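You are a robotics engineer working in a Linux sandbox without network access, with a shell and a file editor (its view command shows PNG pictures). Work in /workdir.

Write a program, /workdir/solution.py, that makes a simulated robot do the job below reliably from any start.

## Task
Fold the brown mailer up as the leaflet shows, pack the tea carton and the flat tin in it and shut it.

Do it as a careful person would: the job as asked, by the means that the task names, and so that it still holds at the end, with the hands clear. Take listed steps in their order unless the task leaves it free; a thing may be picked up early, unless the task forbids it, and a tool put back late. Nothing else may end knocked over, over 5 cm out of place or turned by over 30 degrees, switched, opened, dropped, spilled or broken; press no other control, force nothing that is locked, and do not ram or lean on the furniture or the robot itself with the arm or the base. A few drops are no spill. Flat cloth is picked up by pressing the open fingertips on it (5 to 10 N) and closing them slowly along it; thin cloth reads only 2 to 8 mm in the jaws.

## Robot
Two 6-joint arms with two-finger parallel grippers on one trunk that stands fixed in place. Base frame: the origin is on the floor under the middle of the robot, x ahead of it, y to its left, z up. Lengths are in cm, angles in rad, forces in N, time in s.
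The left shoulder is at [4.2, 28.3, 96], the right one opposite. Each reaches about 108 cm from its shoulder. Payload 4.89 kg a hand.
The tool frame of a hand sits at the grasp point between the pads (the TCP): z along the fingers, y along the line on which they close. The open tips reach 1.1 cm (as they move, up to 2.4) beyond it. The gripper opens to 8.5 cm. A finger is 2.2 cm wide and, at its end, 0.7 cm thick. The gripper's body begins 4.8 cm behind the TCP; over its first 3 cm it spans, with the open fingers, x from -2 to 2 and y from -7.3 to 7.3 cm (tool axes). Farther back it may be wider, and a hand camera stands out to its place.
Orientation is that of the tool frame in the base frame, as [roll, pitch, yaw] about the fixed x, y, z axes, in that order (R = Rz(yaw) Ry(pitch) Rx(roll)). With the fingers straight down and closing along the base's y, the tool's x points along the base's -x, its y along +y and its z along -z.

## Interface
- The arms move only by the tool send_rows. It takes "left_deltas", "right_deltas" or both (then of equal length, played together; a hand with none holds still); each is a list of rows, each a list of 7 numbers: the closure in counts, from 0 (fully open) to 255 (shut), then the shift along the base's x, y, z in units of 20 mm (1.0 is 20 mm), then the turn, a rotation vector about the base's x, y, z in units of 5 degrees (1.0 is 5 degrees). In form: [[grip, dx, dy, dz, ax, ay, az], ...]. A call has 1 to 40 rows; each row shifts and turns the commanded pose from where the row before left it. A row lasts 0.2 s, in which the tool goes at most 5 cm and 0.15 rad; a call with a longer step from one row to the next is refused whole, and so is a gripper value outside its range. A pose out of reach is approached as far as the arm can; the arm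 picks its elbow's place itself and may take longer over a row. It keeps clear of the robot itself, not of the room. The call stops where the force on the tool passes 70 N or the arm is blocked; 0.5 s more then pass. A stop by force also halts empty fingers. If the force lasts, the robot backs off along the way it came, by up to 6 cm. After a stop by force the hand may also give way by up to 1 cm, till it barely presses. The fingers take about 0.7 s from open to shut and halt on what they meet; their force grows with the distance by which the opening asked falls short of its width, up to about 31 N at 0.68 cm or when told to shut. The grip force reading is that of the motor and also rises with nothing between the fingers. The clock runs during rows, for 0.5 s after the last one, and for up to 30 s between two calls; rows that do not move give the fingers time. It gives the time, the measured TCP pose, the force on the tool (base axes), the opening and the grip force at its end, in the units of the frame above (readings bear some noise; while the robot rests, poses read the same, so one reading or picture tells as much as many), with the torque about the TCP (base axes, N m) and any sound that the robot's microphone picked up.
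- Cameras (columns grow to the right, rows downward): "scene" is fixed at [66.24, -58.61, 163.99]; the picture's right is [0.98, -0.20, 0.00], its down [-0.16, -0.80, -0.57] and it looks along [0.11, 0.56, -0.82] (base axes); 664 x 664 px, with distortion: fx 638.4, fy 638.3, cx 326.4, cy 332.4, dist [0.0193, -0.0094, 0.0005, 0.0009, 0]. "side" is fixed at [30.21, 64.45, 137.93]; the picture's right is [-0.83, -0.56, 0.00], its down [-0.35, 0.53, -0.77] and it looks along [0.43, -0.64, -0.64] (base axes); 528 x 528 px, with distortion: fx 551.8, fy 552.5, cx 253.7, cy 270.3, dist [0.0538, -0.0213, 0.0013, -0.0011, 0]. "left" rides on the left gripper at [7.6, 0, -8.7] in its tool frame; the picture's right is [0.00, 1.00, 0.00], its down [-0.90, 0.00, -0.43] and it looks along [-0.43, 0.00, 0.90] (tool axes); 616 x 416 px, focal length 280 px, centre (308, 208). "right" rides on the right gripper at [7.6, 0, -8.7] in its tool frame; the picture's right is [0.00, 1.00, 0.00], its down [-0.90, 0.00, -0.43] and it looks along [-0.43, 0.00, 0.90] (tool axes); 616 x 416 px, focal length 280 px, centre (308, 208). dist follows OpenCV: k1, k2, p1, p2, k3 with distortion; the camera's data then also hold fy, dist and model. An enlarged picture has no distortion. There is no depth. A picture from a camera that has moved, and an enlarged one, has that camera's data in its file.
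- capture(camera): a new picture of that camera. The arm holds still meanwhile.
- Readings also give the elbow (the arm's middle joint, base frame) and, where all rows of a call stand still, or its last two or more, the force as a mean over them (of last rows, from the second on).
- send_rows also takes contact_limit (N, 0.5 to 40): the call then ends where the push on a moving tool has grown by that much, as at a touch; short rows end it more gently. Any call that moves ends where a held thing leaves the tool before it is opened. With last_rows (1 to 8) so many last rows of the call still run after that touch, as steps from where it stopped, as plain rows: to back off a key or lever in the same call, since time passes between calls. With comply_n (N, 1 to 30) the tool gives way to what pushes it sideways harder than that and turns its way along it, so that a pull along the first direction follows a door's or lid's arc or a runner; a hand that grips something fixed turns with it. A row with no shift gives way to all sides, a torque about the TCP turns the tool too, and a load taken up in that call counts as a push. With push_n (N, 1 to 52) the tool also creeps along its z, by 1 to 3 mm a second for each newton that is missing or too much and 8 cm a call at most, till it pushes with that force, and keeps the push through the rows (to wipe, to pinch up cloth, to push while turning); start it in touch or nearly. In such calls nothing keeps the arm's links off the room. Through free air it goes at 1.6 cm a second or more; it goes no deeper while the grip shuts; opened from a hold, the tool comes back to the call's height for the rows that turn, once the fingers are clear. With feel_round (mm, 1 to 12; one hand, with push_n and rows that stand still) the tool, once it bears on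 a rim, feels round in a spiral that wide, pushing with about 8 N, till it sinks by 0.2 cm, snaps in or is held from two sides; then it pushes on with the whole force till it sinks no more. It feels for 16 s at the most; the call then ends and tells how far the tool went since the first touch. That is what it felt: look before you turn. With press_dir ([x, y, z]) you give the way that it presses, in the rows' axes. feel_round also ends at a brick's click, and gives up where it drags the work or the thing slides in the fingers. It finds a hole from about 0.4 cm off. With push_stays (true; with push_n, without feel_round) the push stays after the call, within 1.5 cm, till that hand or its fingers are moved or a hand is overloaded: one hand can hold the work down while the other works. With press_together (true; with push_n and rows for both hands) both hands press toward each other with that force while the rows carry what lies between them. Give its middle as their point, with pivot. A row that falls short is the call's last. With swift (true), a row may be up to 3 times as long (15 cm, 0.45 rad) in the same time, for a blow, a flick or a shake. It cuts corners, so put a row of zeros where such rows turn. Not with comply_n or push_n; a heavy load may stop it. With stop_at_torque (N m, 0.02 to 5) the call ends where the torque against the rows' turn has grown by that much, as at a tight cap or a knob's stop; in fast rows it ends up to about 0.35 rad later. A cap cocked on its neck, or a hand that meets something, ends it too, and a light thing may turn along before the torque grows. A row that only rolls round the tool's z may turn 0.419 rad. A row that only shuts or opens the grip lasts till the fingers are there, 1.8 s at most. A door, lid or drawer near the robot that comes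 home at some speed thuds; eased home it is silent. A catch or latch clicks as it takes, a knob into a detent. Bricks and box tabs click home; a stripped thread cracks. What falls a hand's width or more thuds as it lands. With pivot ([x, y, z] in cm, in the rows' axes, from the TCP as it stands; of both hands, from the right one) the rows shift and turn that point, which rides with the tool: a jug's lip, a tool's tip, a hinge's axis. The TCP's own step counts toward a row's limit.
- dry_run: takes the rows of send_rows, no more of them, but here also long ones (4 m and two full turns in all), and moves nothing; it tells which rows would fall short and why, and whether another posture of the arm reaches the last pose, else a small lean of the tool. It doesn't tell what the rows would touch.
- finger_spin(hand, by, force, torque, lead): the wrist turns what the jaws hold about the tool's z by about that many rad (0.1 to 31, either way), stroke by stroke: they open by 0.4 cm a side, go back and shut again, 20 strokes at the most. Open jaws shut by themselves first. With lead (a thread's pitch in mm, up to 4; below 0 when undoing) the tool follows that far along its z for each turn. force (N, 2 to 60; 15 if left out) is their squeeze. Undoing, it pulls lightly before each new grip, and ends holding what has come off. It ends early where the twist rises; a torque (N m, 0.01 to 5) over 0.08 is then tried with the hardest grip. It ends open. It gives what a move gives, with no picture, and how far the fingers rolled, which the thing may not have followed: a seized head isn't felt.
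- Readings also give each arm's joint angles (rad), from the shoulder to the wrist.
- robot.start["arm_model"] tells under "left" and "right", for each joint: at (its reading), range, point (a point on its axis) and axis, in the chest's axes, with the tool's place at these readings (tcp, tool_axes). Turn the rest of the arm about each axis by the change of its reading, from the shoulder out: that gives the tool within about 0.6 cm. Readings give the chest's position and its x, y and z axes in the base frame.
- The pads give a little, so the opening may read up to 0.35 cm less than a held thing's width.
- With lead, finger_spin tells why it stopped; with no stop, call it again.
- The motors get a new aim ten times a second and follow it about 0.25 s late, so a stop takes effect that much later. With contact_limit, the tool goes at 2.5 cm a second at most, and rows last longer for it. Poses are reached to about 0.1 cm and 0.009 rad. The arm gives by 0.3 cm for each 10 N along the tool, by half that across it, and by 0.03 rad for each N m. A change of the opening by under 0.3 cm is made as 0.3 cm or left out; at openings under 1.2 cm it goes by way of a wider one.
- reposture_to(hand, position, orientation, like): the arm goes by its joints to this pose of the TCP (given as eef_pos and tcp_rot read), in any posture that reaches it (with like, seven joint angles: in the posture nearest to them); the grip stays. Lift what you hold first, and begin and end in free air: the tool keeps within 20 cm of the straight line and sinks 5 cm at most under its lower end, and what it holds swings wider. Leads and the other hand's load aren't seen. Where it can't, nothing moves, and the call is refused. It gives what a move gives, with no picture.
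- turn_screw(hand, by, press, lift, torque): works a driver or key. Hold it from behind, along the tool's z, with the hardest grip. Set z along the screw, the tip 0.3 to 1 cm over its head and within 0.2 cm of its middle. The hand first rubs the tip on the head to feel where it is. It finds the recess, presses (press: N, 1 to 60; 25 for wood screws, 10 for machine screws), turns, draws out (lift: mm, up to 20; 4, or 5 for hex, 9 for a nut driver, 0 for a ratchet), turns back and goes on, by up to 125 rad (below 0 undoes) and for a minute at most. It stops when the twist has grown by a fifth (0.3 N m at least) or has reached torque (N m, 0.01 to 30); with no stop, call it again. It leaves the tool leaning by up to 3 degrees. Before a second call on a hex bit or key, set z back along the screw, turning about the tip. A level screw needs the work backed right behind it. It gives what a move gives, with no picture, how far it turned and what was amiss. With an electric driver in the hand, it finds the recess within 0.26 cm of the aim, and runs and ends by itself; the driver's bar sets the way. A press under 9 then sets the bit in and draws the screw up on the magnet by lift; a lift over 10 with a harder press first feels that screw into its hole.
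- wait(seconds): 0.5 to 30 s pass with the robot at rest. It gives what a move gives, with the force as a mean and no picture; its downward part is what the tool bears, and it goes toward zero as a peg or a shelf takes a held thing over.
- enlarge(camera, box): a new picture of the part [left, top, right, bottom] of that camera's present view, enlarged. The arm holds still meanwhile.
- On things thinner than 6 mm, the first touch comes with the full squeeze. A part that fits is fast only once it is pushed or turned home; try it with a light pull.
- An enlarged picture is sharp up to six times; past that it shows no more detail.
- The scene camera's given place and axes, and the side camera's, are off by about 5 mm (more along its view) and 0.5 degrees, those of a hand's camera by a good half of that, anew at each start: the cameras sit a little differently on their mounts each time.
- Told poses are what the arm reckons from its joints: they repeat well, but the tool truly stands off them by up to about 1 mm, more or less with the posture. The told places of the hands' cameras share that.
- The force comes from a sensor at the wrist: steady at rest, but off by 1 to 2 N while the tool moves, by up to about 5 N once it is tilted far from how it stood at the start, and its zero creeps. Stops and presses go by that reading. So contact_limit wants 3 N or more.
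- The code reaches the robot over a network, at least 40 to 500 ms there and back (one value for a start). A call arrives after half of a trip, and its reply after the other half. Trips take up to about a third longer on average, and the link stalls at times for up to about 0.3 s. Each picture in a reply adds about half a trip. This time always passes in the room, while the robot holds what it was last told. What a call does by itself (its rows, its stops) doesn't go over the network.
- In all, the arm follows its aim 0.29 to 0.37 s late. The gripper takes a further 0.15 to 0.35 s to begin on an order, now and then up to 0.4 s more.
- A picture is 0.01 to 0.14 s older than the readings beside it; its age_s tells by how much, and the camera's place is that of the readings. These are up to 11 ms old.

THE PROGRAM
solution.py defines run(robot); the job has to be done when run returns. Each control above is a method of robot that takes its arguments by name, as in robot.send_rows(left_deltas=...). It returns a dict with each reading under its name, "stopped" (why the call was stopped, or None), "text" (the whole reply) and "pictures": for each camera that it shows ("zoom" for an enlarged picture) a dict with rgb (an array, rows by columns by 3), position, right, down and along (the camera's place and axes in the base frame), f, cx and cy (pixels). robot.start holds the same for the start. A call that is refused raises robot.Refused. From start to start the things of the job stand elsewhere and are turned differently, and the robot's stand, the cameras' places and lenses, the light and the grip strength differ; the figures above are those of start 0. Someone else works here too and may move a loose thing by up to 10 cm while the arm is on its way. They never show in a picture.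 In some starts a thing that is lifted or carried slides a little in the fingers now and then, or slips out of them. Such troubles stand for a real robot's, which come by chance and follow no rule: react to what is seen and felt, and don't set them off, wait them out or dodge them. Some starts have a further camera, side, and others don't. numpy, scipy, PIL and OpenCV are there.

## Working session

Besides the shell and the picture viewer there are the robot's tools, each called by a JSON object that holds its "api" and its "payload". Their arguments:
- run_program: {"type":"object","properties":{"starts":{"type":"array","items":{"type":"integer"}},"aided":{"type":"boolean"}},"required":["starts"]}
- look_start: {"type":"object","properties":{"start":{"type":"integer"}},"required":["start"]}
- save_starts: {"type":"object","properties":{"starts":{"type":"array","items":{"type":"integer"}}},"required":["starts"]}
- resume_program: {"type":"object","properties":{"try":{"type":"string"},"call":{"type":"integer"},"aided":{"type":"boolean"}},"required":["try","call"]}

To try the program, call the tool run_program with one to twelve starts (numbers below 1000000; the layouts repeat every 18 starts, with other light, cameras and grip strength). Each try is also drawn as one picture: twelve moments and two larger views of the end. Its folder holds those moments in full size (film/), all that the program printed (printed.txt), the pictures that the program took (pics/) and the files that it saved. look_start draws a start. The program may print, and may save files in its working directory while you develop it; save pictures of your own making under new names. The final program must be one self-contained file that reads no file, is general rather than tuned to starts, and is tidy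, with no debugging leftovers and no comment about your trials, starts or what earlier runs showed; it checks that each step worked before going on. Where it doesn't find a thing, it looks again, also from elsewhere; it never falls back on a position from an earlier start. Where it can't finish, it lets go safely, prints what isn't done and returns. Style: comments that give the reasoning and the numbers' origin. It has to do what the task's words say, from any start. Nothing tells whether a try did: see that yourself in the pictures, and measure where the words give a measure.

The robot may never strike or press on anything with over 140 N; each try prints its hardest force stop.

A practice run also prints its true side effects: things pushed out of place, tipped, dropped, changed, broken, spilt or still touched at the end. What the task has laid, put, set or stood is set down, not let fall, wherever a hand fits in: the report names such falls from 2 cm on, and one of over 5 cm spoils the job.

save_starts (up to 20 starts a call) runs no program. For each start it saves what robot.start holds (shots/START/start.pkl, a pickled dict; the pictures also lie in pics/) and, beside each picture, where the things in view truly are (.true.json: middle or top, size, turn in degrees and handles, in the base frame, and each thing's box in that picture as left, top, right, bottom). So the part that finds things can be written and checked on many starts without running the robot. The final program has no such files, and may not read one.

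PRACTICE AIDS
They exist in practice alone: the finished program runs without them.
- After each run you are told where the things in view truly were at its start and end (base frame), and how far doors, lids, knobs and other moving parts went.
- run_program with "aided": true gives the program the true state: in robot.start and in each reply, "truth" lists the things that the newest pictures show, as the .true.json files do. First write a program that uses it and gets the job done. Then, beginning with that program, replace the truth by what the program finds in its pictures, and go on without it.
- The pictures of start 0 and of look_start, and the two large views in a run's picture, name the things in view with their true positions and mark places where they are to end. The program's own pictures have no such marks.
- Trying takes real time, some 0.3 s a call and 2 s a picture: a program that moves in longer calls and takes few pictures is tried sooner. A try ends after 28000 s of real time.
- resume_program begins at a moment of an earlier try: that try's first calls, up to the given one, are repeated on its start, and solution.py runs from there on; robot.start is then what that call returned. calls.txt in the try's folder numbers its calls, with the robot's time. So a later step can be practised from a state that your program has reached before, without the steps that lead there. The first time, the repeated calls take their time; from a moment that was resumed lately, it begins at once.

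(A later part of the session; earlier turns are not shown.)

```bash
cd /workdir; cat src/p4_job.py | sed -n 330,800p
```

```text
        # The arms work best at x = 52; below 42 the elbows near their limit at the front ears.
        end = max(places, key=lambda q: ramp(gap(q), [-5, 2, 5], [-15, 0, 2]) - 0.1 * abs(q[1])
                  - ramp(q[0], [20, 42, 52, 90], [15, 1.2, 0, 4.5]))
        t = np.linspace(0, 1, 13)[1:, None]
        ways = [start + (end - start) * t ** np.array(e)
                for e in ((1, 1, 1), (1, 0.5, 2), (0.5, 0.5, 2), (2, 0.5, 2), (2, 0.5, 1), (2, 1, 0.5))]
        return max(ways, key=lambda way: min(2, *map(gap, way)))

    def crease_walls(self):
        """Creases the front and back walls part way and slides the blank square to the robot.

        The back wall is pinned and the floor swung up about their crease. The front wall is pinched
        up there and kept upright while the floor comes down again, which creases it too.
        """
        crease, length = np.array([HALF_DEPTH, 3, SKIN]), 2 * HALF_DEPTH + WALL

        def finger(point, _):
            R = tool(90, back=-8)
            return tip_at(point + Z * PAD_THICKNESS * sin(8), R, 5, 0, -np.sign(R[0, 1]) * 2.5)

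        for _ in range(6):
            if not self.hold(pin_back_wall):      # until it is pinned, someone may still move it
                if self.pry(crease - SKIN * Z, U, length, finger, 42):
                    break
                self.drag(3)                      # off the table's edge
            self.look()
        else:
            raise Trouble('the blank does not lie clear of the edge of the table')
        out = ramp(self.state['x'], [60, 70], [0, 20])            # leaning gains reach far out

        def lift(angle, radius=length - 0.25):    # the front finger under the edge, the other above
            w = ramp(angle, [20, 75], [OPEN, 2.5])
            R = tool(90, back=ramp(angle, [15, 35, 70, 88], [-10, -15, -15, 0]))
            R = rot(R[:, 1] * np.sign(R[0, 1]), -ramp(angle, [30, 88], [0, out])) @ R
            along, inner = swing(U, angle)
            point = crease + along * radius - inner * SKIN + R[:, 2] * ramp(angle, [8, 14], [1.8, 2.5])
            return tip_at(point, R, w, 0, -np.sign(R[0, 1]) * w / 2)

        def pinch(floor, wall, w=0, above=0):     # both angles count from the table
            R = tool(90, back=wall - 90, out=out)
            edge = crease + swing(U, floor)[0] * 2 * HALF_DEPTH + swing(U, wall)[0] * (WALL + above)
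            return Pose(edge, R, w)

        clear = lift(15, length + 1.25)
        self.move([clear.moved(2 * Z), clear, lift(15)], speed=1.5)
        self.move([lift(a) for a in steps(15, 88, 5)], speed=1.5)
        self.move(pinch(88, 90, 2.5), speed=1)
        self.move(pinch(88, 90), rest=3)
        self.mark('pinch')
        self.check_pinch()
        self.move([pinch(a, max(90, a - 6)) for a in steps(90, 98, 4)], speed=1)
        self.arms.wait(4)                         # a crease keeps more of a fold that is held
        self.move([pinch(a, 90) for a in steps(98, 50, 5)], speed=1.2)
        self.release(self.holder)
        self.park(self.holder)
        self.move([pinch(a, 90) for a in steps(50, 0, 5)], speed=1.2)
        self.mark('down')
        self.check_pinch()
        way = []
        for place in self.way_to_workplace():
            self.state.update(zip(PLACE, place))
            way.append(self.world(pinch(0, 90)))
        self.arms.follow({self.worker: way}, speed=1.5)
        self.check_pinch()
        self.move([pinch(0, a) for a in steps(90, 112, 4)], speed=1)
        self.hold(pin_side)
        self.move([pinch(0, a) for a in steps(112, 75, 4)], speed=1)
        self.move(pinch(0, 75, 3), rest=2)
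        self.move(pinch(0, 75, 3, above=6))
        self.mark('free')

    def overfold(self, pose, angle):
        """Pushes a wall on to 146 degrees, from where it springs back to square.

        Its flat ears meet the blank there and resist with some 20 N, so the hand lags its aim.
        """
        grid = np.arange(angle, 165, 0.25)
        path, goal = np.array([pose(a).p for a in grid]), 150
        for _ in range(6):
            self.move([pose(a) for a in steps(angle, goal, 3)], speed=0.5)
            angle = goal
            reached = grid[np.linalg.norm(path - self.local(self.arms.measured(self.worker).p), axis=1).argmin()]
            if reached > 145.3 or angle >= 164 or np.linalg.norm(self.force()) > 30:
                break
            goal = min(164, angle + max(1.5, 1.5 * (146 - reached)))
        self.mark(f'top {angle:.0f} {reached:.1f}')
        self.arms.wait(8)
        return angle

    def fold_front_wall(self):
        def pose(angle):
            along, inner = swing(U, angle)
            radius = ramp(angle, [60, 90, 125, 162], [4.6, 5.7, 5.7, 5.0])
            point = np.array([-HALF_DEPTH, 2.8, SKIN]) + along * radius - inner * SKIN
            return tip_at(point, tool(), 0, -PAD_HALF_WIDTH)

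        start = min(41, self.state['front wall'] - 18)
        self.hold(pin_side)
        self.move([pose(start).moved(12 * Z), pose(start)], speed=4)
        self.move([pose(a) for a in steps(start, 120, 7)], speed=1)
        top = self.overfold(pose, 120)
        self.move([pose(a) for a in steps(top, 65, 8)] + [pose(65).moved(10 * Z)], speed=2)
        self.mark('set')

    def fold_back_wall(self):
        """Hooks the lid's far edge to raise it, then slides down behind it to fold the wall itself."""
        crease = np.array([HALF_DEPTH, 0, SKIN])
        start = min(self.state['back wall'], 48) - 7

        def hook(angle):                          # leaning gains reach and keeps the wrist off the leaflet
            R = tool(back=ramp(angle, [50, 80], [-12, 0]), out=ramp(angle, [50, 80], [20, 0]))
            along, inner = swing(-U, angle)
            edge = crease + V * ramp(angle, [60, 90], [4, 0]) + along * (WALL + LID + FLAP) - inner * SKIN
            return tip_at(edge + R[:, 2] * ramp(angle, [start, start + 12, 80], [0.5, 2.2, 2.5]), R, 0, PAD_HALF_WIDTH)

        def push(angle, radius):
            along, inner = swing(-U, angle)
            R = tool(back=ramp(radius, [10, 20], [20, 0]))
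            return tip_at(crease + along * radius - inner * SKIN, R, 0, PAD_HALF_WIDTH)

        self.hold(pin_side)
        self.move([hook(start).moved(-8, 14, 5), hook(start).moved(-2, 6, 4.5), hook(start)], speed=4)
        self.mark('hook')
        self.move([hook(a) for a in steps(start, 62, 3)], speed=1.2)
        self.move([hook(a) for a in steps(62, 90, 5)] + [push(a, 20) for a in steps(95, 138, 5)]
                  + [push(ramp(r, [6, 12, 20], [127, 131, 138]), r) for r in steps(20, 5.7, 2)], speed=2)
        self.overfold(lambda a: push(a, ramp(a, [127, 162], [5.7, 5])), 127)
        self.move([push(127, 5.7)] + [push(ramp(r, [6, 12, 20], [127, 125, 120]), r) for r in steps(6, 20, 3)]
                  + [push(a, 20) for a in steps(120, 72, 8)] + [push(72, 20).moved(20 * V)])
        self.mark('set')

    def raise_walls(self):
        def with_ears(end):                       # pressed on the blank, they bend outward
            return {f'{end} wall': (89, 80), **{f'{hand} {end} ear': (-17, ANY) for hand in HAND.values()}}

        self.side = 1 if self.state['yaw'] < 0 else -1            # the hand that the front edge faces
        self.achieve(self.crease_walls, {'front wall': (63, 40), 'back wall': (45, 30)})
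        self.achieve(self.fold_front_wall, with_ears('front'))
        self.side *= -1
        self.achieve(self.fold_back_wall, {**with_ears('back'), 'front wall': (88, ANY)})

    # ---- ears and side walls

    def fold_ear(self, end, angle):
        """Folds in the back (end 1) or front (-1) ear from the angle at which it stands."""
        up, inner = swing(-end * U, 88)
        crease = np.array([end * HALF_DEPTH, EAR_CREASE, SKIN]) + up * 1.7

        def pose(angle):
            along, normal = V * cos(angle) + inner * sin(angle), inner * cos(angle) - V * sin(angle)
            if end > 0:                           # leant far out, to pass under the lid's wing
                R = tool(back=ramp(angle, [20, 100], [6, -10]), out=50)
            else:                                 # nearly upright at first, to keep off the shoulder
                R = tool(back=ramp(angle, [0, 60], [-5, 0]), out=ramp(angle, [-30, 15, 100], [5, 22, 35]))
            return touching(crease + along * 3.6 - normal * SKIN, R, normal)

        start = np.clip(angle - 30, -85, -50)
        self.move([pose(start).moved(d) for d in ((2, 9, 12), (2 * end, 4, 3), (1.8 * end, 0, 0.3))], speed=4)
        self.move([pose(start)] + [pose(a) for a in steps(start, 152, 10)], speed=1.1)
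        self.mark('ear')
        self.arms.wait(3)
        self.move([pose(a) for a in steps(152, 65, 10)] + [pose(65).moved(0, 3, 2), pose(65).moved(0, 10, 10)])
        self.mark('set')

    def right_wall(self, end, angle):
        """Folding its ears in pushes a wall out by some degrees; this pushes it back."""
        def pose(angle):
            along, normal = swing(-end * U, angle)
            point = np.array([end * HALF_DEPTH, 8.2, SKIN]) + along * 3.5 - normal * SKIN
            return touching(point, tool(back=12 * end, out=50 if end > 0 else 20), -end * U)

        way = [pose(60).moved(0, 10, 10), pose(60).moved(0, 6, 2), pose(60)]
        self.move(way + [pose(82)])
        self.move(pose(ramp(angle, [78, 84], [98, 94])), speed=0.4, rest=2)
        self.move([pose(78)] + way[::-1])
        self.mark('right')

    def fold_ears(self):
        self.hold(pin_side)
        for end, name in ((1, 'back'), (-1, 'front')):
            if self.state[self.near(f'{name} ear')] < 72:
                self.fold_ear(end, self.state[self.near(f'{name} ear')])
            if self.state[f'{self.holder} {name} ear'] > 45:
                self.right_wall(end, self.state[f'{name} wall'])

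    def turn_ears_in(self):
        for wall in ((86, ANY), (89, 82)):
            self.achieve(self.fold_ears, {'front wall': wall, 'back wall': wall,
                                          self.near('front ear'): (86, 72), self.near('back ear'): (86, 72)})
            self.side *= -1

    def crease_side(self):
        """Creases the inner wall up from the outer one, so that a finger gets under it."""
        above = tip_at((0, 27, 16), tool(90))
        self.move(above, speed=4.5)
        for good, place in self.eyes.find_goods(self.eyes.take(self.worker)).items():
            outline = cv2.convexHull(self.local(block(good, place))[:, :2].astype(np.float32))
            if cv2.pointPolygonTest(outline, (0, 23.9), True) > -2:       # where the finger goes down
                self.push_off(good, 4)
                self.move(above, speed=4.5)
        self.hold(pin_outer_wall)
        self.pry((0, HALF_WIDTH + WALL + 0.13, 0), -V, 6.5,
                 lambda p, a: tip_at(p, tool(90, out=ramp(a, [3, 15], [0, 33])), 0, -PAD_HALF_WIDTH), 70)
        self.hold(pin_floor)
        self.move(tip_at((0, 27, 12), tool(90, out=28)), speed=4.5)

    def roll_side(self):
        """Raises the outer wall and rolls the inner wall over the ears until its tabs lock.

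        The inner finger leads the inner wall; the outer one comes to back the outer wall. Angles of
        the wall top and the inner wall count from the outer wall.
        """
        crease = np.array([-0.5, HALF_WIDTH, SKIN])
        outer0, top0, inner0 = np.array([self.state[self.near(part)] for part in SIDE_PARTS])
        inner0 += top0

        def spot(outer, top, inner, radius):      # on the inner wall
            along, normal = swing(-V, outer + inner)
            bend = crease + swing(-V, outer)[0] * WALL + swing(-V, outer + top)[0] * WALL_TOP
            return bend + along * radius - normal * SKIN

        def backing(outer, height, out, w):
            along, normal = swing(-V, outer)
            return tip_at(crease + along * height - normal * SKIN, tool(out=out), w, 0, w / 2)

        def lift(outer):                          # it takes some 28 degrees of spring to raise it
            inner, w = inner0 + ramp(outer, [0, 15, 80], [10, 27, 34]), ramp(outer, [25, 55], [0, 5.5])
            point = spot(outer, top0 + (inner - inner0) / 2, inner, ramp(outer, [4, 20], [5.0, 4.4]))
            return tip_at(point, tool(out=ramp(outer, [5, 30], [28, 40])), w, 0, -w / 2 - PAD_THICKNESS)

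        def astride(outer, inner, radius):
            height = ramp(inner, [52, 62, 100, 130, 160], [5.9, 5.4, 4.7, 3.6, 1.45])
            along, normal = swing(-V, outer)
            span = (crease + along * height - normal * SKIN
                    - spot(outer, ramp(inner, [52, 85, 112, 132], [10, 48, 78, 97]), inner, radius))
            return backing(outer, height, np.degrees(np.arctan2(-span[2], span[1])), np.linalg.norm(span))

        def squeeze(w, z):
            return tip_at((-0.5, HALF_WIDTH + 0.11, z), tool(), w, 0, w / 2)

        self.hold(pin_floor)
        if outer0 < 25:
            R = tool(out=28)
            under = tip_at(spot(outer0, top0, inner0, INNER_WALL) + R[:, 2] * 1.7, R, 0, 0, -1.35)
            self.move([under.moved(0, 5, 12), under.moved(0, 2, 7), under.moved(0, 1.5, 0), under])
            self.mark('under')
            self.move([lift(a) for a in steps(outer0, 75, 6)], speed=1.2)
        else:                                     # it stands part way up from a try before
            way = [backing(a, 5.2, 48, 7) for a in steps(min(outer0, 80) - 22, 78, 8)]
            self.move([way[0].moved(0, 6, 10), way[0].moved(0, 3, 3)])
            self.move(way, speed=1.2)
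        self.move([astride(a, 62, 4.2) for a in (83, 87, 91)], speed=0.6)
        # Of two creases side by side the one that gave first would take the whole fold. Wiping
        # outward from them gives the outer one, which has to wrap the ears, the longer lever.
        way = [astride(91, 52, r) for r in steps(4.2, 1.2, 0.5)]
        way += [astride(91, a, ramp(a, [52, 85, 112, 132, 160], [1.2, 1.4, 1.8, 2.5, 5])) for a in steps(52, 160, 4)]
        self.move(way, speed=0.5)
        self.mark('160')
        # With a slack hold the tray centres itself between the jaws. They rise a little as they
        # shut, since a downward pull would jam the tabs on the floor short of their slots.
        self.move(hold=pin_floor()[0][-1].moved(Z))
        widths = steps(astride(91, 160, 5).w, 1.3, 0.4)
        for w, z in zip(widths, np.linspace(1.6, 1.9, len(widths) + 1)[1:]):
            self.move(squeeze(w, z), rest=1)
        self.move(squeeze(1, 1.9).opened(0), rest=3)
        self.mark('shut')
        self.move([squeeze(1, z).opened(0) for z in (1.3, 1.3, 1.3, 1.6)], speed=0.3)
        self.move(squeeze(1, 1.6).opened(3), rest=3)
        self.move([squeeze(1, 10).opened(3), tip_at((0, 8.65, 9.5), tool())], rest=2)
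        self.mark('free')
        # A press on the wall's top clicks the tabs home, and at some 20 N flattens the top.
        self.move(tip_at((0, 8.65, 6.9), tool()), speed=1)
        self.move(tip_at((0, 8.65, 5.6), tool()), speed=0.15, rest=2)
        self.mark('seat')
        self.move([tip_at((0, 8.65, 10), tool()), tip_at((-3, 14, 18), tool())])
        self.release(self.holder)

    def lock_sides(self):
        for _ in HAND:
            self.side *= -1
            self.achieve(self.crease_side, {self.near('wall top'): (28, 15), self.near('inner wall'): (1, ANY)})
            self.arms.heard = ''
            for _ in range(2):                    # it can stand with its tabs short of their slots
                if 'click' not in self.arms.heard:
                    self.achieve(self.roll_side, {self.near(part): (90, 90) for part in SIDE_PARTS})

    # ---- packing

    def has_good(self):
        """The tea is held with 5 to 8 N and the tin with about 20; empty jaws at rest read 0."""
        return self.arms.reading[self.worker + '_finger_force'] > 2 and self.arms.measured(self.worker).w > 4

    def carry(self, path, **options):
        self.move(path, **options)
        if not self.has_good():
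            raise Trouble('the jaws are empty')

    def fetch(self, good, offset, lean, camera):
        """Picks a good up across its width and brings it beside the tray, the camera at an angle.

        It is held offset from its middle toward the camera, with the wrist leant that way.
        """
        _, width, height = good.size
        wide, shut = width + 2.4, width - 0.35    # the pads give 0.35, so this is a light hold
        place = self.eyes.goods[good]
        away = U * max(0, 49 - place[0])          # the hand turns there, off the shoulder

        def pose(angle, z, w):
            R = tool(angle)
            point = self.local(place[:3]) + R[:, 0] * offset + Z * (height - 1.3 + z)
            return tip_at(point, R @ rot(V, -lean), width).opened(w)

        def way_in(angle):                        # in steps, or the wrist would turn the short way round
            return ([pose(a, 14, wide).moved(away) for a in steps(80, angle, 60)]
                    + [pose(angle, z, wide) for z in (10, 7, 0)])

        def check_place():
            if not is_at(self.eyes.take(self.worker), good, place):
                raise Trouble(f'the {good.name} has been moved')

        # Either end will do. The wrist turns 10 degrees short of a full turn; the closing jaws make up for that.
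        heading = self.side * (self.state['yaw'] - place[3]) % 180
        ends = sorted(heading + np.arange(-360, 181, 180), key=lambda a: abs(a - 50))[:3]
        for angle in (end + skew for skew in (0, 7, -7) for end in ends):
            if self.arms.can_follow({self.worker: [self.world(p) for p in way_in(angle)]}):
                break
        else:
            if away.any():                        # with the wrist leant, the arm reaches nearer in
                self.push_off(good, 40 - self.state['x'])
            raise Trouble(f'the {good.name} lay out of reach')
        self.move(way_in(angle)[:-1], speed=4.5)
        check_place()
        self.move(pose(angle, 3, wide))
        if not self.move(pose(angle, 0, wide), speed=0.3, contact_limit=5):
            raise Trouble(f'the jaws do not get down beside the {good.name}')
        self.mark('down')
        check_place()
        self.move(pose(angle, 0, width + 0.4), rest=1)
        self.carry(pose(angle, 0, shut), rest=3)
        self.mark('grip')
        # It is carried low, so that it has not far to fall if it slips.
        way = [pose(angle, z, shut) for z in (0, 3)]
        way += [pose(a, 3.5, shut).moved(away) for a in (angle, *steps(angle, camera, 60))]
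        beside = tip_at((-3, 23, 4.3), tool(camera), width).opened(shut)
        self.way_back = [beside.moved(9 * Z), beside] + way[::-1]
        self.move(way[1], speed=1.5)
        self.carry(way[2:] + [beside])
        self.mark('high')

    def lay_tea(self):
        """Lays the tea along the tray, where the flap and wings pass it.

        The finger links meet the walls before the tips are as low as the tea. So it is held near one
        end and aslant, and let go when the other end is on the floor.
        """
        width = TEA.size[1]

        def pose(u, z, w=width - 0.35):
            return tip_at((u, 3.6, z), tool(90, back=-3), width).opened(w)

        self.hold(pinch_front_wall)
        self.fetch(TEA, 3.2, 17, 90)
        self.carry([pose(-3, 12).moved(15 * V), pose(-1.5, 11.5)])
        self.mark('over')
        self.move_freely([pose(-1, 7), pose(0, 5)])
        self.move(pose(0.15, 3.5), speed=0.5)
        self.mark('low')
        self.move(pose(0.15, 3.5, width + 0.3), rest=3)
        self.move([pose(u, z, width + 0.3) for u, z in ((0, 5), (-1, 7), (-2, 11))], speed=1.5)
        self.mark('out')
        self.move(pose(-5, 18, width + 0.3).moved(5 * V))

    def lay_tin(self):
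        """Sets the tin on the tea, with the jaws along the tray, where they have room."""
        width, u = TIN.size[1], 0.4               # off the middle, to leave room for the flap

        def pose(z, w=width - 0.35):
            return tip_at((u, -0.3, z), tool(back=-4), width).opened(w)

        self.fetch(TIN, 0, 4, 0)
        self.carry([pose(10).moved(-3, 18, 0), pose(10).moved(-3, 6, 0), pose(10).moved(-U)])
        self.mark('over')
        seen = find_good(self.eyes.take(self.worker), TIN, self.state['z'] + 9.3, held=True)
        if seen is not None:                      # it may have slid in the fingers
            u -= np.clip(self.local(seen[:3])[0] - self.tip()[0], -2, 0.8)
        self.mark(f'u={u:.2f}')
        self.move_freely([pose(8), pose(4.6)])
        self.move(pose(2.4), speed=0.2, contact_limit=4)
        self.mark('low')
        self.arms.follow({self.worker: [self.arms.aim[self.worker].opened(width + 1.2)]}, rest=2)
        self.move([pose(8, width + 1.2), pose(13, width + 1.2).moved(-2 * U), pose(18, width + 1.2).moved(-5, 8, 0)])
        self.mark('out')

    def pack(self, good, lay):
        for _ in range(5):
            self.park(self.worker)
            self.release(self.holder)
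            self.locate(good)
            try:
                lay()
            except Trouble as trouble:
                print(f'{lay.__name__}: {trouble}')
                self.let_go()
            self.way_back = None
            if self.eyes.is_packed(self.look(), good):
                return
        raise Trouble(f'the {good.name} does not get into the mailer')

    # ---- shutting

    def fold_wing(self):
        """Turns a wing in and squeezes it against the lid, which alone would just give way."""
        crease = np.array([HALF_DEPTH, WING_CREASE, RIM + 5.6])
        R = tool(90, out=48)

        def pose(angle, slack=0):
            along, normal = V * cos(angle) - U * sin(angle), -U * cos(angle) - V * sin(angle)
            pad = PAD_THICKNESS * (angle < 90)    # up to square it is the pad's back that pushes
            point = (crease + along * (3.6 + pad) - normal * SKIN
                     + U * (pad - ramp(angle, [0, 20, 60, 90], [0, 0.8, 0.5, 0])))
            behind = HALF_DEPTH + SKIN + slack + ramp(angle, [0, 40, 95, 115], [0, 1.2, 1.2, 0])
            w = max(0, behind - point[0])
            return tip_at(point, R, w, -PAD_HALF_WIDTH, -np.sign(R[0, 1]) * w / 2)

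        self.hold(pinch_front_wall)
        self.move([pose(0).moved(d) for d in ((-4, 14, 6), (3, 8, 3), (3, 0, 0))], speed=4)
        self.move([pose(a) for a in steps(0, 88, 11)], speed=1.2)
        self.move([pose(a) for a in steps(88, 130, 11)], speed=1)
        self.move([pose(a) for a in steps(130, 160, 9)], speed=0.6, rest=1)
        self.mark('wing')
        self.arms.wait(3)
        off = pose(91, 0.6)
        self.move([pose(a, 0.6) for a in steps(160, 91, 12)] + [off.moved(0, 4, 1), off.moved(0, 9, 5)])
        self.mark('set')

    def crease_flap(self):
        """Pinches the flap and creases it part way, keeping the lid under it upright."""
        def pose(lid, flap, w=0, above=0):
            crease, along, _ = lid_frame(lid, flap)
            R = tool(90, back=-lid - flap, out=30)
            return Pose(crease + V * 3 + along * 3 - R[:, 2] * (tip_reach(0.3) + above), R, w)

        lid, flap = self.state['back wall'] - 90 + self.state['lid'], self.state['flap']
        self.hold(pinch_front_wall)
        self.move([pose(lid, flap, 5, 6).moved(10 * V), pose(lid, flap, 5, 6), pose(lid, flap, 5)], speed=4)
        self.move(pose(lid, flap), rest=2)
        self.mark('pinch')
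        self.check_pinch()
        self.move([pose(ramp(a, [0, 40], [0, -3]), a) for a in steps(flap, 72, 6)], speed=1)
        self.arms.wait(2)
        self.move([pose(ramp(a, [38, 72], [0, -3]), a) for a in steps(72, 38, 6)], speed=1.5)
        self.move(pose(0, 38, 3), rest=2)
        self.move(pose(0, 38, 3, 6))
        self.mark('set')

    def tuck_flap(self):
        """Closes the lid with one finger while the other keeps the flap turned in.

        The flap only clears the front wall's rim if it is folded by more than 105 degrees then.
        """
        lid0 = np.clip(self.state['lid'], 0, 70)
        start = min(lid0 + self.state['flap'], 160)

        def astride(front, rear):
            span = rear - front
            R = tool(90, back=-np.degrees(np.arctan2(span[2], span[0])), out=10)
            return tip_at((front + rear) / 2 + Z * PAD_HALF_WIDTH * sin(10), R, np.linalg.norm(span))

        def on_lid(lid, inset):
            crease, along, outer = lid_frame(lid, 0)
            return crease - along * inset + outer * SKIN
```

```bash
cd /workdir; cat src/p4_job.py | sed -n 800,860p; sed -n 1,200p src/p1_arms.py; cat src/p2_model.py
```

```text
            return crease - along * inset + outer * SKIN

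        def tuck(total):                          # the flap's angle from upright
            lid = max(lid0, ramp(total, [38, 89, 160, 183], [0, 15, 47, 70]))
            crease, along, outer = lid_frame(lid, total - lid)
            pad = PAD_THICKNESS * (total < 90)
            front = (crease + along * (3.3 + pad) + outer * SKIN + U * pad
                     + (U * sin(lid) - Z * cos(lid)) * ramp(total, [60, 120], [0, 0.3]))
            rear, share = on_lid(lid, ramp(total, [135, 183], [2.8, 3.8])), ramp(total, [105, 140], [0, 1])
            return astride(front, (1 - share) * (front + U * 5.8) + share * rear)

        def press(lid):
            return astride(on_lid(lid, 3.8) - U * 5.8, on_lid(lid, 3.8))

        self.hold(brace_back_wall)
        self.move([tuck(start).moved(d) for d in ((-2, 4, 5), 4 * Z, Z)])
        self.move([tuck(a) for a in steps(start, 162, 5)], speed=0.8)
        self.mark('162')
        self.move([tuck(a) for a in steps(162, 181, 4)], speed=0.8)
        self.mark('181')
        self.move(press(70), speed=0.8)
        self.move([press(a) for a in steps(70, 88, 4)], speed=0.6)
        self.move([press(a) for a in steps(88, 96, 2)], speed=0.3, rest=3)
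        self.mark('96')
        self.move(press(90).moved(8 * Z), speed=2)
        self.release(self.holder)

    def shut(self):
        for self.side in (self.side, -self.side):
            self.achieve(self.fold_wing, {self.near('wing'): (96, 85)})
        self.achieve(self.crease_flap, {'flap': (38, 22)})
        self.achieve(self.tuck_flap, {'lid': (91, 84), 'flap': (89, 55)})
        self.park(*HAND.values())


def run(robot):
    job = Job(robot)
    stages = [('find the things', job.survey),
              ('raise the front and back walls', job.raise_walls),
              ('turn the ears in', job.turn_ears_in),
              ('roll and lock the side walls', job.lock_sides),
              ('pack the tea carton', lambda: job.pack(TEA, job.lay_tea)),
              ('pack the flat tin', lambda: job.pack(TIN, job.lay_tin)),
              ('shut the lid', job.shut)]
    for done, (_, stage) in enumerate(stages):
        try:
            stage()
        except (Trouble, robot.Refused) as trouble:
            print(f'Giving up: {trouble}. Not done:', ', '.join(name for name, _ in stages[done:]))
            with suppress(Trouble, robot.Refused):
                job.let_go()
            return
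    print('The mailer is folded, packed and shut.')
"""Folds the brown mailer, packs the tea carton and the flat tin in it, and shuts it.

One hand holds the card down while the other folds. Creased card springs back by about 40 %, so
each fold is taken well past square. After each step a hand camera looks at the mailer and a hinged
model of it is fitted to the picture; that gives its place for the next step and shows whether the
last one worked.

Lengths are in cm, forces in N, angles in degrees. Moves are written in the mailer's frame: the
origin is on the table under the middle of its floor, u runs from the front wall to the lid, v to
the working hand's side and z up. They are mirrored when the right hand works.
"""
import re
from contextlib import suppress
from itertools import product
from typing import NamedTuple

import cv2
import numpy as np
from scipy.ndimage import gaussian_filter1d, map_coordinates
from scipy.optimize import least_squares
from scipy.spatial.transform import Rotation

U, V, Z = np.eye(3)
HAND = {1: 'left', -1: 'right'}


class Trouble(Exception):
    """A step did not go as planned."""


class OutOfReach(Trouble):
    """A hand has stayed short of its aim."""


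def sin(degrees):
    return np.sin(np.radians(degrees))


def cos(degrees):
    return np.cos(np.radians(degrees))


def rot(axis, degrees):
    return Rotation.from_rotvec(np.asarray(axis, float) * np.radians(degrees)).as_matrix()


def unit(vectors):
    return vectors / np.linalg.norm(vectors, axis=-1, keepdims=True)


def ramp(x, xs, ys):
    return float(np.interp(x, xs, ys))


def steps(start, end, step):
    """Evenly spaced values after start, up to end, at most step apart."""
    return np.linspace(start, end, max(1, int(np.ceil(abs(end - start) / step))) + 1)[1:]


# ------------------------------------------------------------------------------------------ hands

OPEN = 8.5
PAD_HALF_WIDTH = 1.1
PAD_THICKNESS = 0.75
CAMERA = np.array([7.6, 0, -8.7])                 # in the tool frame


class Pose(NamedTuple):
    """Place and axes of a tool frame, and the opening of its jaws."""
    p: np.ndarray
    R: np.ndarray
    w: float

    def moved(self, *shift):
        return self._replace(p=self.p + np.ravel(shift))

    def opened(self, w):
        return self._replace(w=w)


def tip_reach(w):
    """How far the tips stand beyond the TCP. They ride on 5.75 cm links: 1.1 open, 2.4 shut."""
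    return np.sqrt(5.75 ** 2 - (w / 2 - 0.55) ** 2) - 3.3


def tool(camera=0, back=0, out=0):
    """Fingers down, the camera swung from -u toward +v, the wrist leant to +u and to +v."""
    return rot(V, back) @ rot(U, -out) @ rot(Z, -camera) @ np.diag([-1.0, 1.0, -1.0])


def tip_at(point, R, w=0, x=0, y=0):
    """The pose that brings the spot (x, y) of the plane of the fingertips to a point."""
    return Pose(np.asarray(point, float) - R @ [x, y, tip_reach(w)], R, w)


def touching(point, R, push):
    """The pose in which the shut fingertips' foremost edge in the push's direction is at a point."""
    x, y = np.clip((R.T @ push)[:2] / 0.12, -1, 1)
    return tip_at(point, R, 0, PAD_HALF_WIDTH * x, PAD_THICKNESS * y)


def looking(eye, target, camera):
    """The pose with the camera at eye and the target in the part of its picture above the fingers."""
    R = tool(camera)
    ray, wanted = R @ [-sin(10), 0, cos(10)], unit(np.subtract(target, eye))
    R = rot(unit(np.cross(ray, wanted)), np.degrees(np.arccos(ray @ wanted))) @ R
    return Pose(eye - R @ CAMERA, R, 0)


class Arms:
    """Sends both hands along poses in the base frame and keeps the latest readings."""

    def __init__(self, robot):
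        self.robot = robot
        self.reading = robot.start
        self.aim = {hand: self.measured(hand) for hand in HAND.values()}
        self.heard = ''

    def note(self, reply):
        self.reading = reply
        self.heard += str(reply.get('heard') or '')

    def measured(self, hand):
        R = Rotation.from_euler('xyz', self.reading[hand + '_tcp_rot']).as_matrix()
        return Pose(np.array(self.reading[hand + '_eef_pos']), R, min(OPEN, self.reading[hand + '_width']))

    def force(self, hand):
        return np.array(self.reading[hand + '_force'])

    def wait(self, seconds):
        self.note(self.robot.wait(seconds=seconds))

    def rows(self, paths, speed, rest=0, turn_rate=0.14):
        """Cuts paths into rows of at most speed cm and turn_rate rad; also tells each row's waypoint."""
        rows, waypoint, now = {hand + '_deltas': [] for hand in paths}, [], dict(self.aim)
        for i in range(max(map(len, paths.values())) + rest):
            goal = {hand: path[min(i, len(path) - 1)] for hand, path in paths.items()}
            shift = {hand: goal[hand].p - now[hand].p for hand in paths}
            turn = {hand: Rotation.from_matrix(goal[hand].R @ now[hand].R.T).as_rotvec() for hand in paths}
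            need = max(max(np.linalg.norm(shift[h]) / speed, np.linalg.norm(turn[h]) / turn_rate) for h in paths)
            n = max(1, int(np.ceil(need - 1e-6)))
            for hand in paths:
                step = [*(shift[hand] / n / 2).tolist(), *(np.degrees(turn[hand]) / n / 5).tolist()]
                for w in np.linspace(now[hand].w, goal[hand].w, n + 1)[1:]:
                    rows[hand + '_deltas'].append([int(round(255 * (1 - min(w, OPEN) / OPEN))), *step])
            waypoint += [i] * n
            now.update(goal)
        return rows, waypoint

    def can_follow(self, paths):
        return 'fall short' not in self.robot.dry_run(**self.rows(paths, 30, turn_rate=1)[0])['text']

    def follow(self, paths, **options):
        """Follows {hand: [Pose]}. Returns False if contact_limit ended the move.

        A pose out of reach is not refused: the arm stays short of it and counts on from there. So a
        hand that ends up short is sent to its last pose once more.
        """
        for _ in range(2):
            if not self.send(paths, **options):
                return False
            paths = {hand: path[-1:] for hand, path in paths.items() if self.is_short(hand, path[-1])}
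            if not paths:
                return True
            for hand, path in paths.items():
                self.aim[hand] = self.measured(hand).opened(path[-1].w)
        raise OutOfReach(f'the {hand} hand does not get there')

    def is_short(self, hand, aim):
        """The arm gives by 0.3 cm for each 10 N at the most."""
        return np.linalg.norm(self.measured(hand).p - aim.p) > 0.7 + 0.04 * np.linalg.norm(self.force(hand))

    def send(self, paths, speed=3.0, rest=0, **options):
        """Sends the paths' rows and some rows of rest, in as many calls as it takes."""
        for _ in range(8):
            rows, waypoint = self.rows(paths, speed, rest)
            for first in range(0, len(waypoint), 40):
                self.note(self.robot.send_rows(**{key: r[first:first + 40] for key, r in rows.items()}, **options))
                why = self.reading['stopped']
                if why:
                    break
            else:
                self.aim.update({hand: path[-1] for hand, path in paths.items()})
                return True
            # A stop sets the aims of both hands to where they are, so a holding hand goes slack.
            row = re.search(r'row (\d+)', why)
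            row = min(len(waypoint), first + (int(row[1]) if row else 1)) - 1
            paths = {hand: paths[hand][min(waypoint[row], len(paths[hand]) - 1):] if hand in paths else [aim]
                     for hand, aim in self.aim.items()}
            for hand, aim in self.aim.items():
                w = OPEN * (1 - rows[hand + '_deltas'][row][0] / 255) if hand + '_deltas' in rows else aim.w
                self.aim[hand] = self.measured(hand).opened(w)
            if 'left the tool' not in why:        # a panel that slides off a pad reads as a loss too
                break
        if 'contact_limit' in options and 'as was asked' in why:
            return False
        raise Trouble(why)
# ----------------------------------------------------------------------------------------- mailer

# The blank's measures, read off rectified pictures of it. The card is 0.3 thick and folds about
# its middle layer.
SKIN = 0.15
HALF_DEPTH = 5.54         # floor's middle to the creases of the front and back walls
HALF_WIDTH = 9.09         # floor's middle to the creases of the outer side walls
WALL = 6.28               # height of a wall from its crease
WALL_TOP = 0.69           # strip between an outer and an inner side wall
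INNER_WALL = 6.0
EAR_CREASE = 8.74
LID = 10.76
WING_CREASE = 7.95
FLAP = 5.6
RIM = WALL + SKIN
SIDE_PARTS = ('outer wall', 'wall top', 'inner wall')
PLACE = ('x', 'y', 'yaw')


class Panel(NamedTuple):
    parent: str           # None for the two panels on the crease that always lies on the table
    pivot: np.ndarray     # a point of its crease in the flat blank
    axis: np.ndarray      # turning about it by a positive angle folds the panel up
    outline: np.ndarray   # convex, anticlockwise, in the flat blank


def blank():
    """The panels by name, parents first."""
    panels = {}

    def add(name, parent, pivot, axis, corners):
        outline = cv2.convexHull(np.array(corners, np.float32))[:, 0]
        panels[name] = Panel(parent, np.array([*pivot, SKIN]), axis, np.c_[outline, np.full(len(outline), SKIN)])

    def both(half):
        return half + [(u, -v) for u, v in half]

    d, e = HALF_DEPTH, EAR_CREASE
    lid, flap = d + WALL, d + WALL + LID
    add('floor', None, (d, 0), V, both([(-d, HALF_WIDTH), (d, HALF_WIDTH)]))
    add('back wall', None, (d, 0), -V, both([(d, e), (lid, e)]))
    add('front wall', 'floor', (-d, 0), V, both([(-d, e), (-lid, e)]))
    add('lid', 'back wall', (lid, 0), -V, both([(lid, WING_CREASE), (flap, WING_CREASE)]))
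    add('flap', 'lid', (flap, 0), -V,
        both([(flap + a, b) for a, b in ((0, 7.45), (3.6, 7.45), (4.6, 7.15), (5.3, 6.45), (FLAP, 5.4))]))
    ear = [(0.3, 0), (6.05, 0), (5.85, 2.6), (4.5, 5.05), (0.65, 5.05), (0.3, 4.7)]
    wing = [(0.3, 0), (0.75, 1.65), (2.1, 3.35), (3.3, 4.35), (4.7, 5.28), (8.15, 5.28), (10.1, 0)]
    for s, side in HAND.items():
        for k, end in ((-1, 'front'), (1, 'back')):
            add(f'{side} {end} ear', f'{end} wall', (0, s * e), s * U, [(k * (d + a), s * (e + b)) for a, b in ear])
        add(f'{side} wing', 'lid', (0, s * WING_CREASE), s * U, [(lid + a, s * (WING_CREASE + b)) for a, b in wing])
        parent, v = 'floor', HALF_WIDTH
        for part, length, near, far in (('outer wall', WALL, 5.65, 5.65), ('wall top', WALL_TOP, 5.2, 5.2),
                                        ('inner wall', INNER_WALL, 5.2, 5.0)):
            corners = [(k * a, s * b) for k in (1, -1) for a, b in ((near, v), (far, v + length))]
            add(f'{side} {part}', parent, (0, s * v), s * U, corners)
            parent, v = f'{side} {part}', v + length
        for k, end in ((-1, 'front'), (1, 'back')):
            corners = [(k * a, s * (v + b)) for a in (1.9, 3.8) for b in (0, 0.28)]
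            add(f'{side} {end} tab', parent, (0, s * v), s * U, corners)
    return panels


PANELS = blank()


class Good(NamedTuple):
    name: str
    size: tuple           # length, width, height
    hue: int              # -1 for green, 1 for red


TEA = Good('tea carton', (10.0, 5.4, 2.0), -1)
TIN = Good('flat tin', (8.0, 5.0, 1.9), 1)
```

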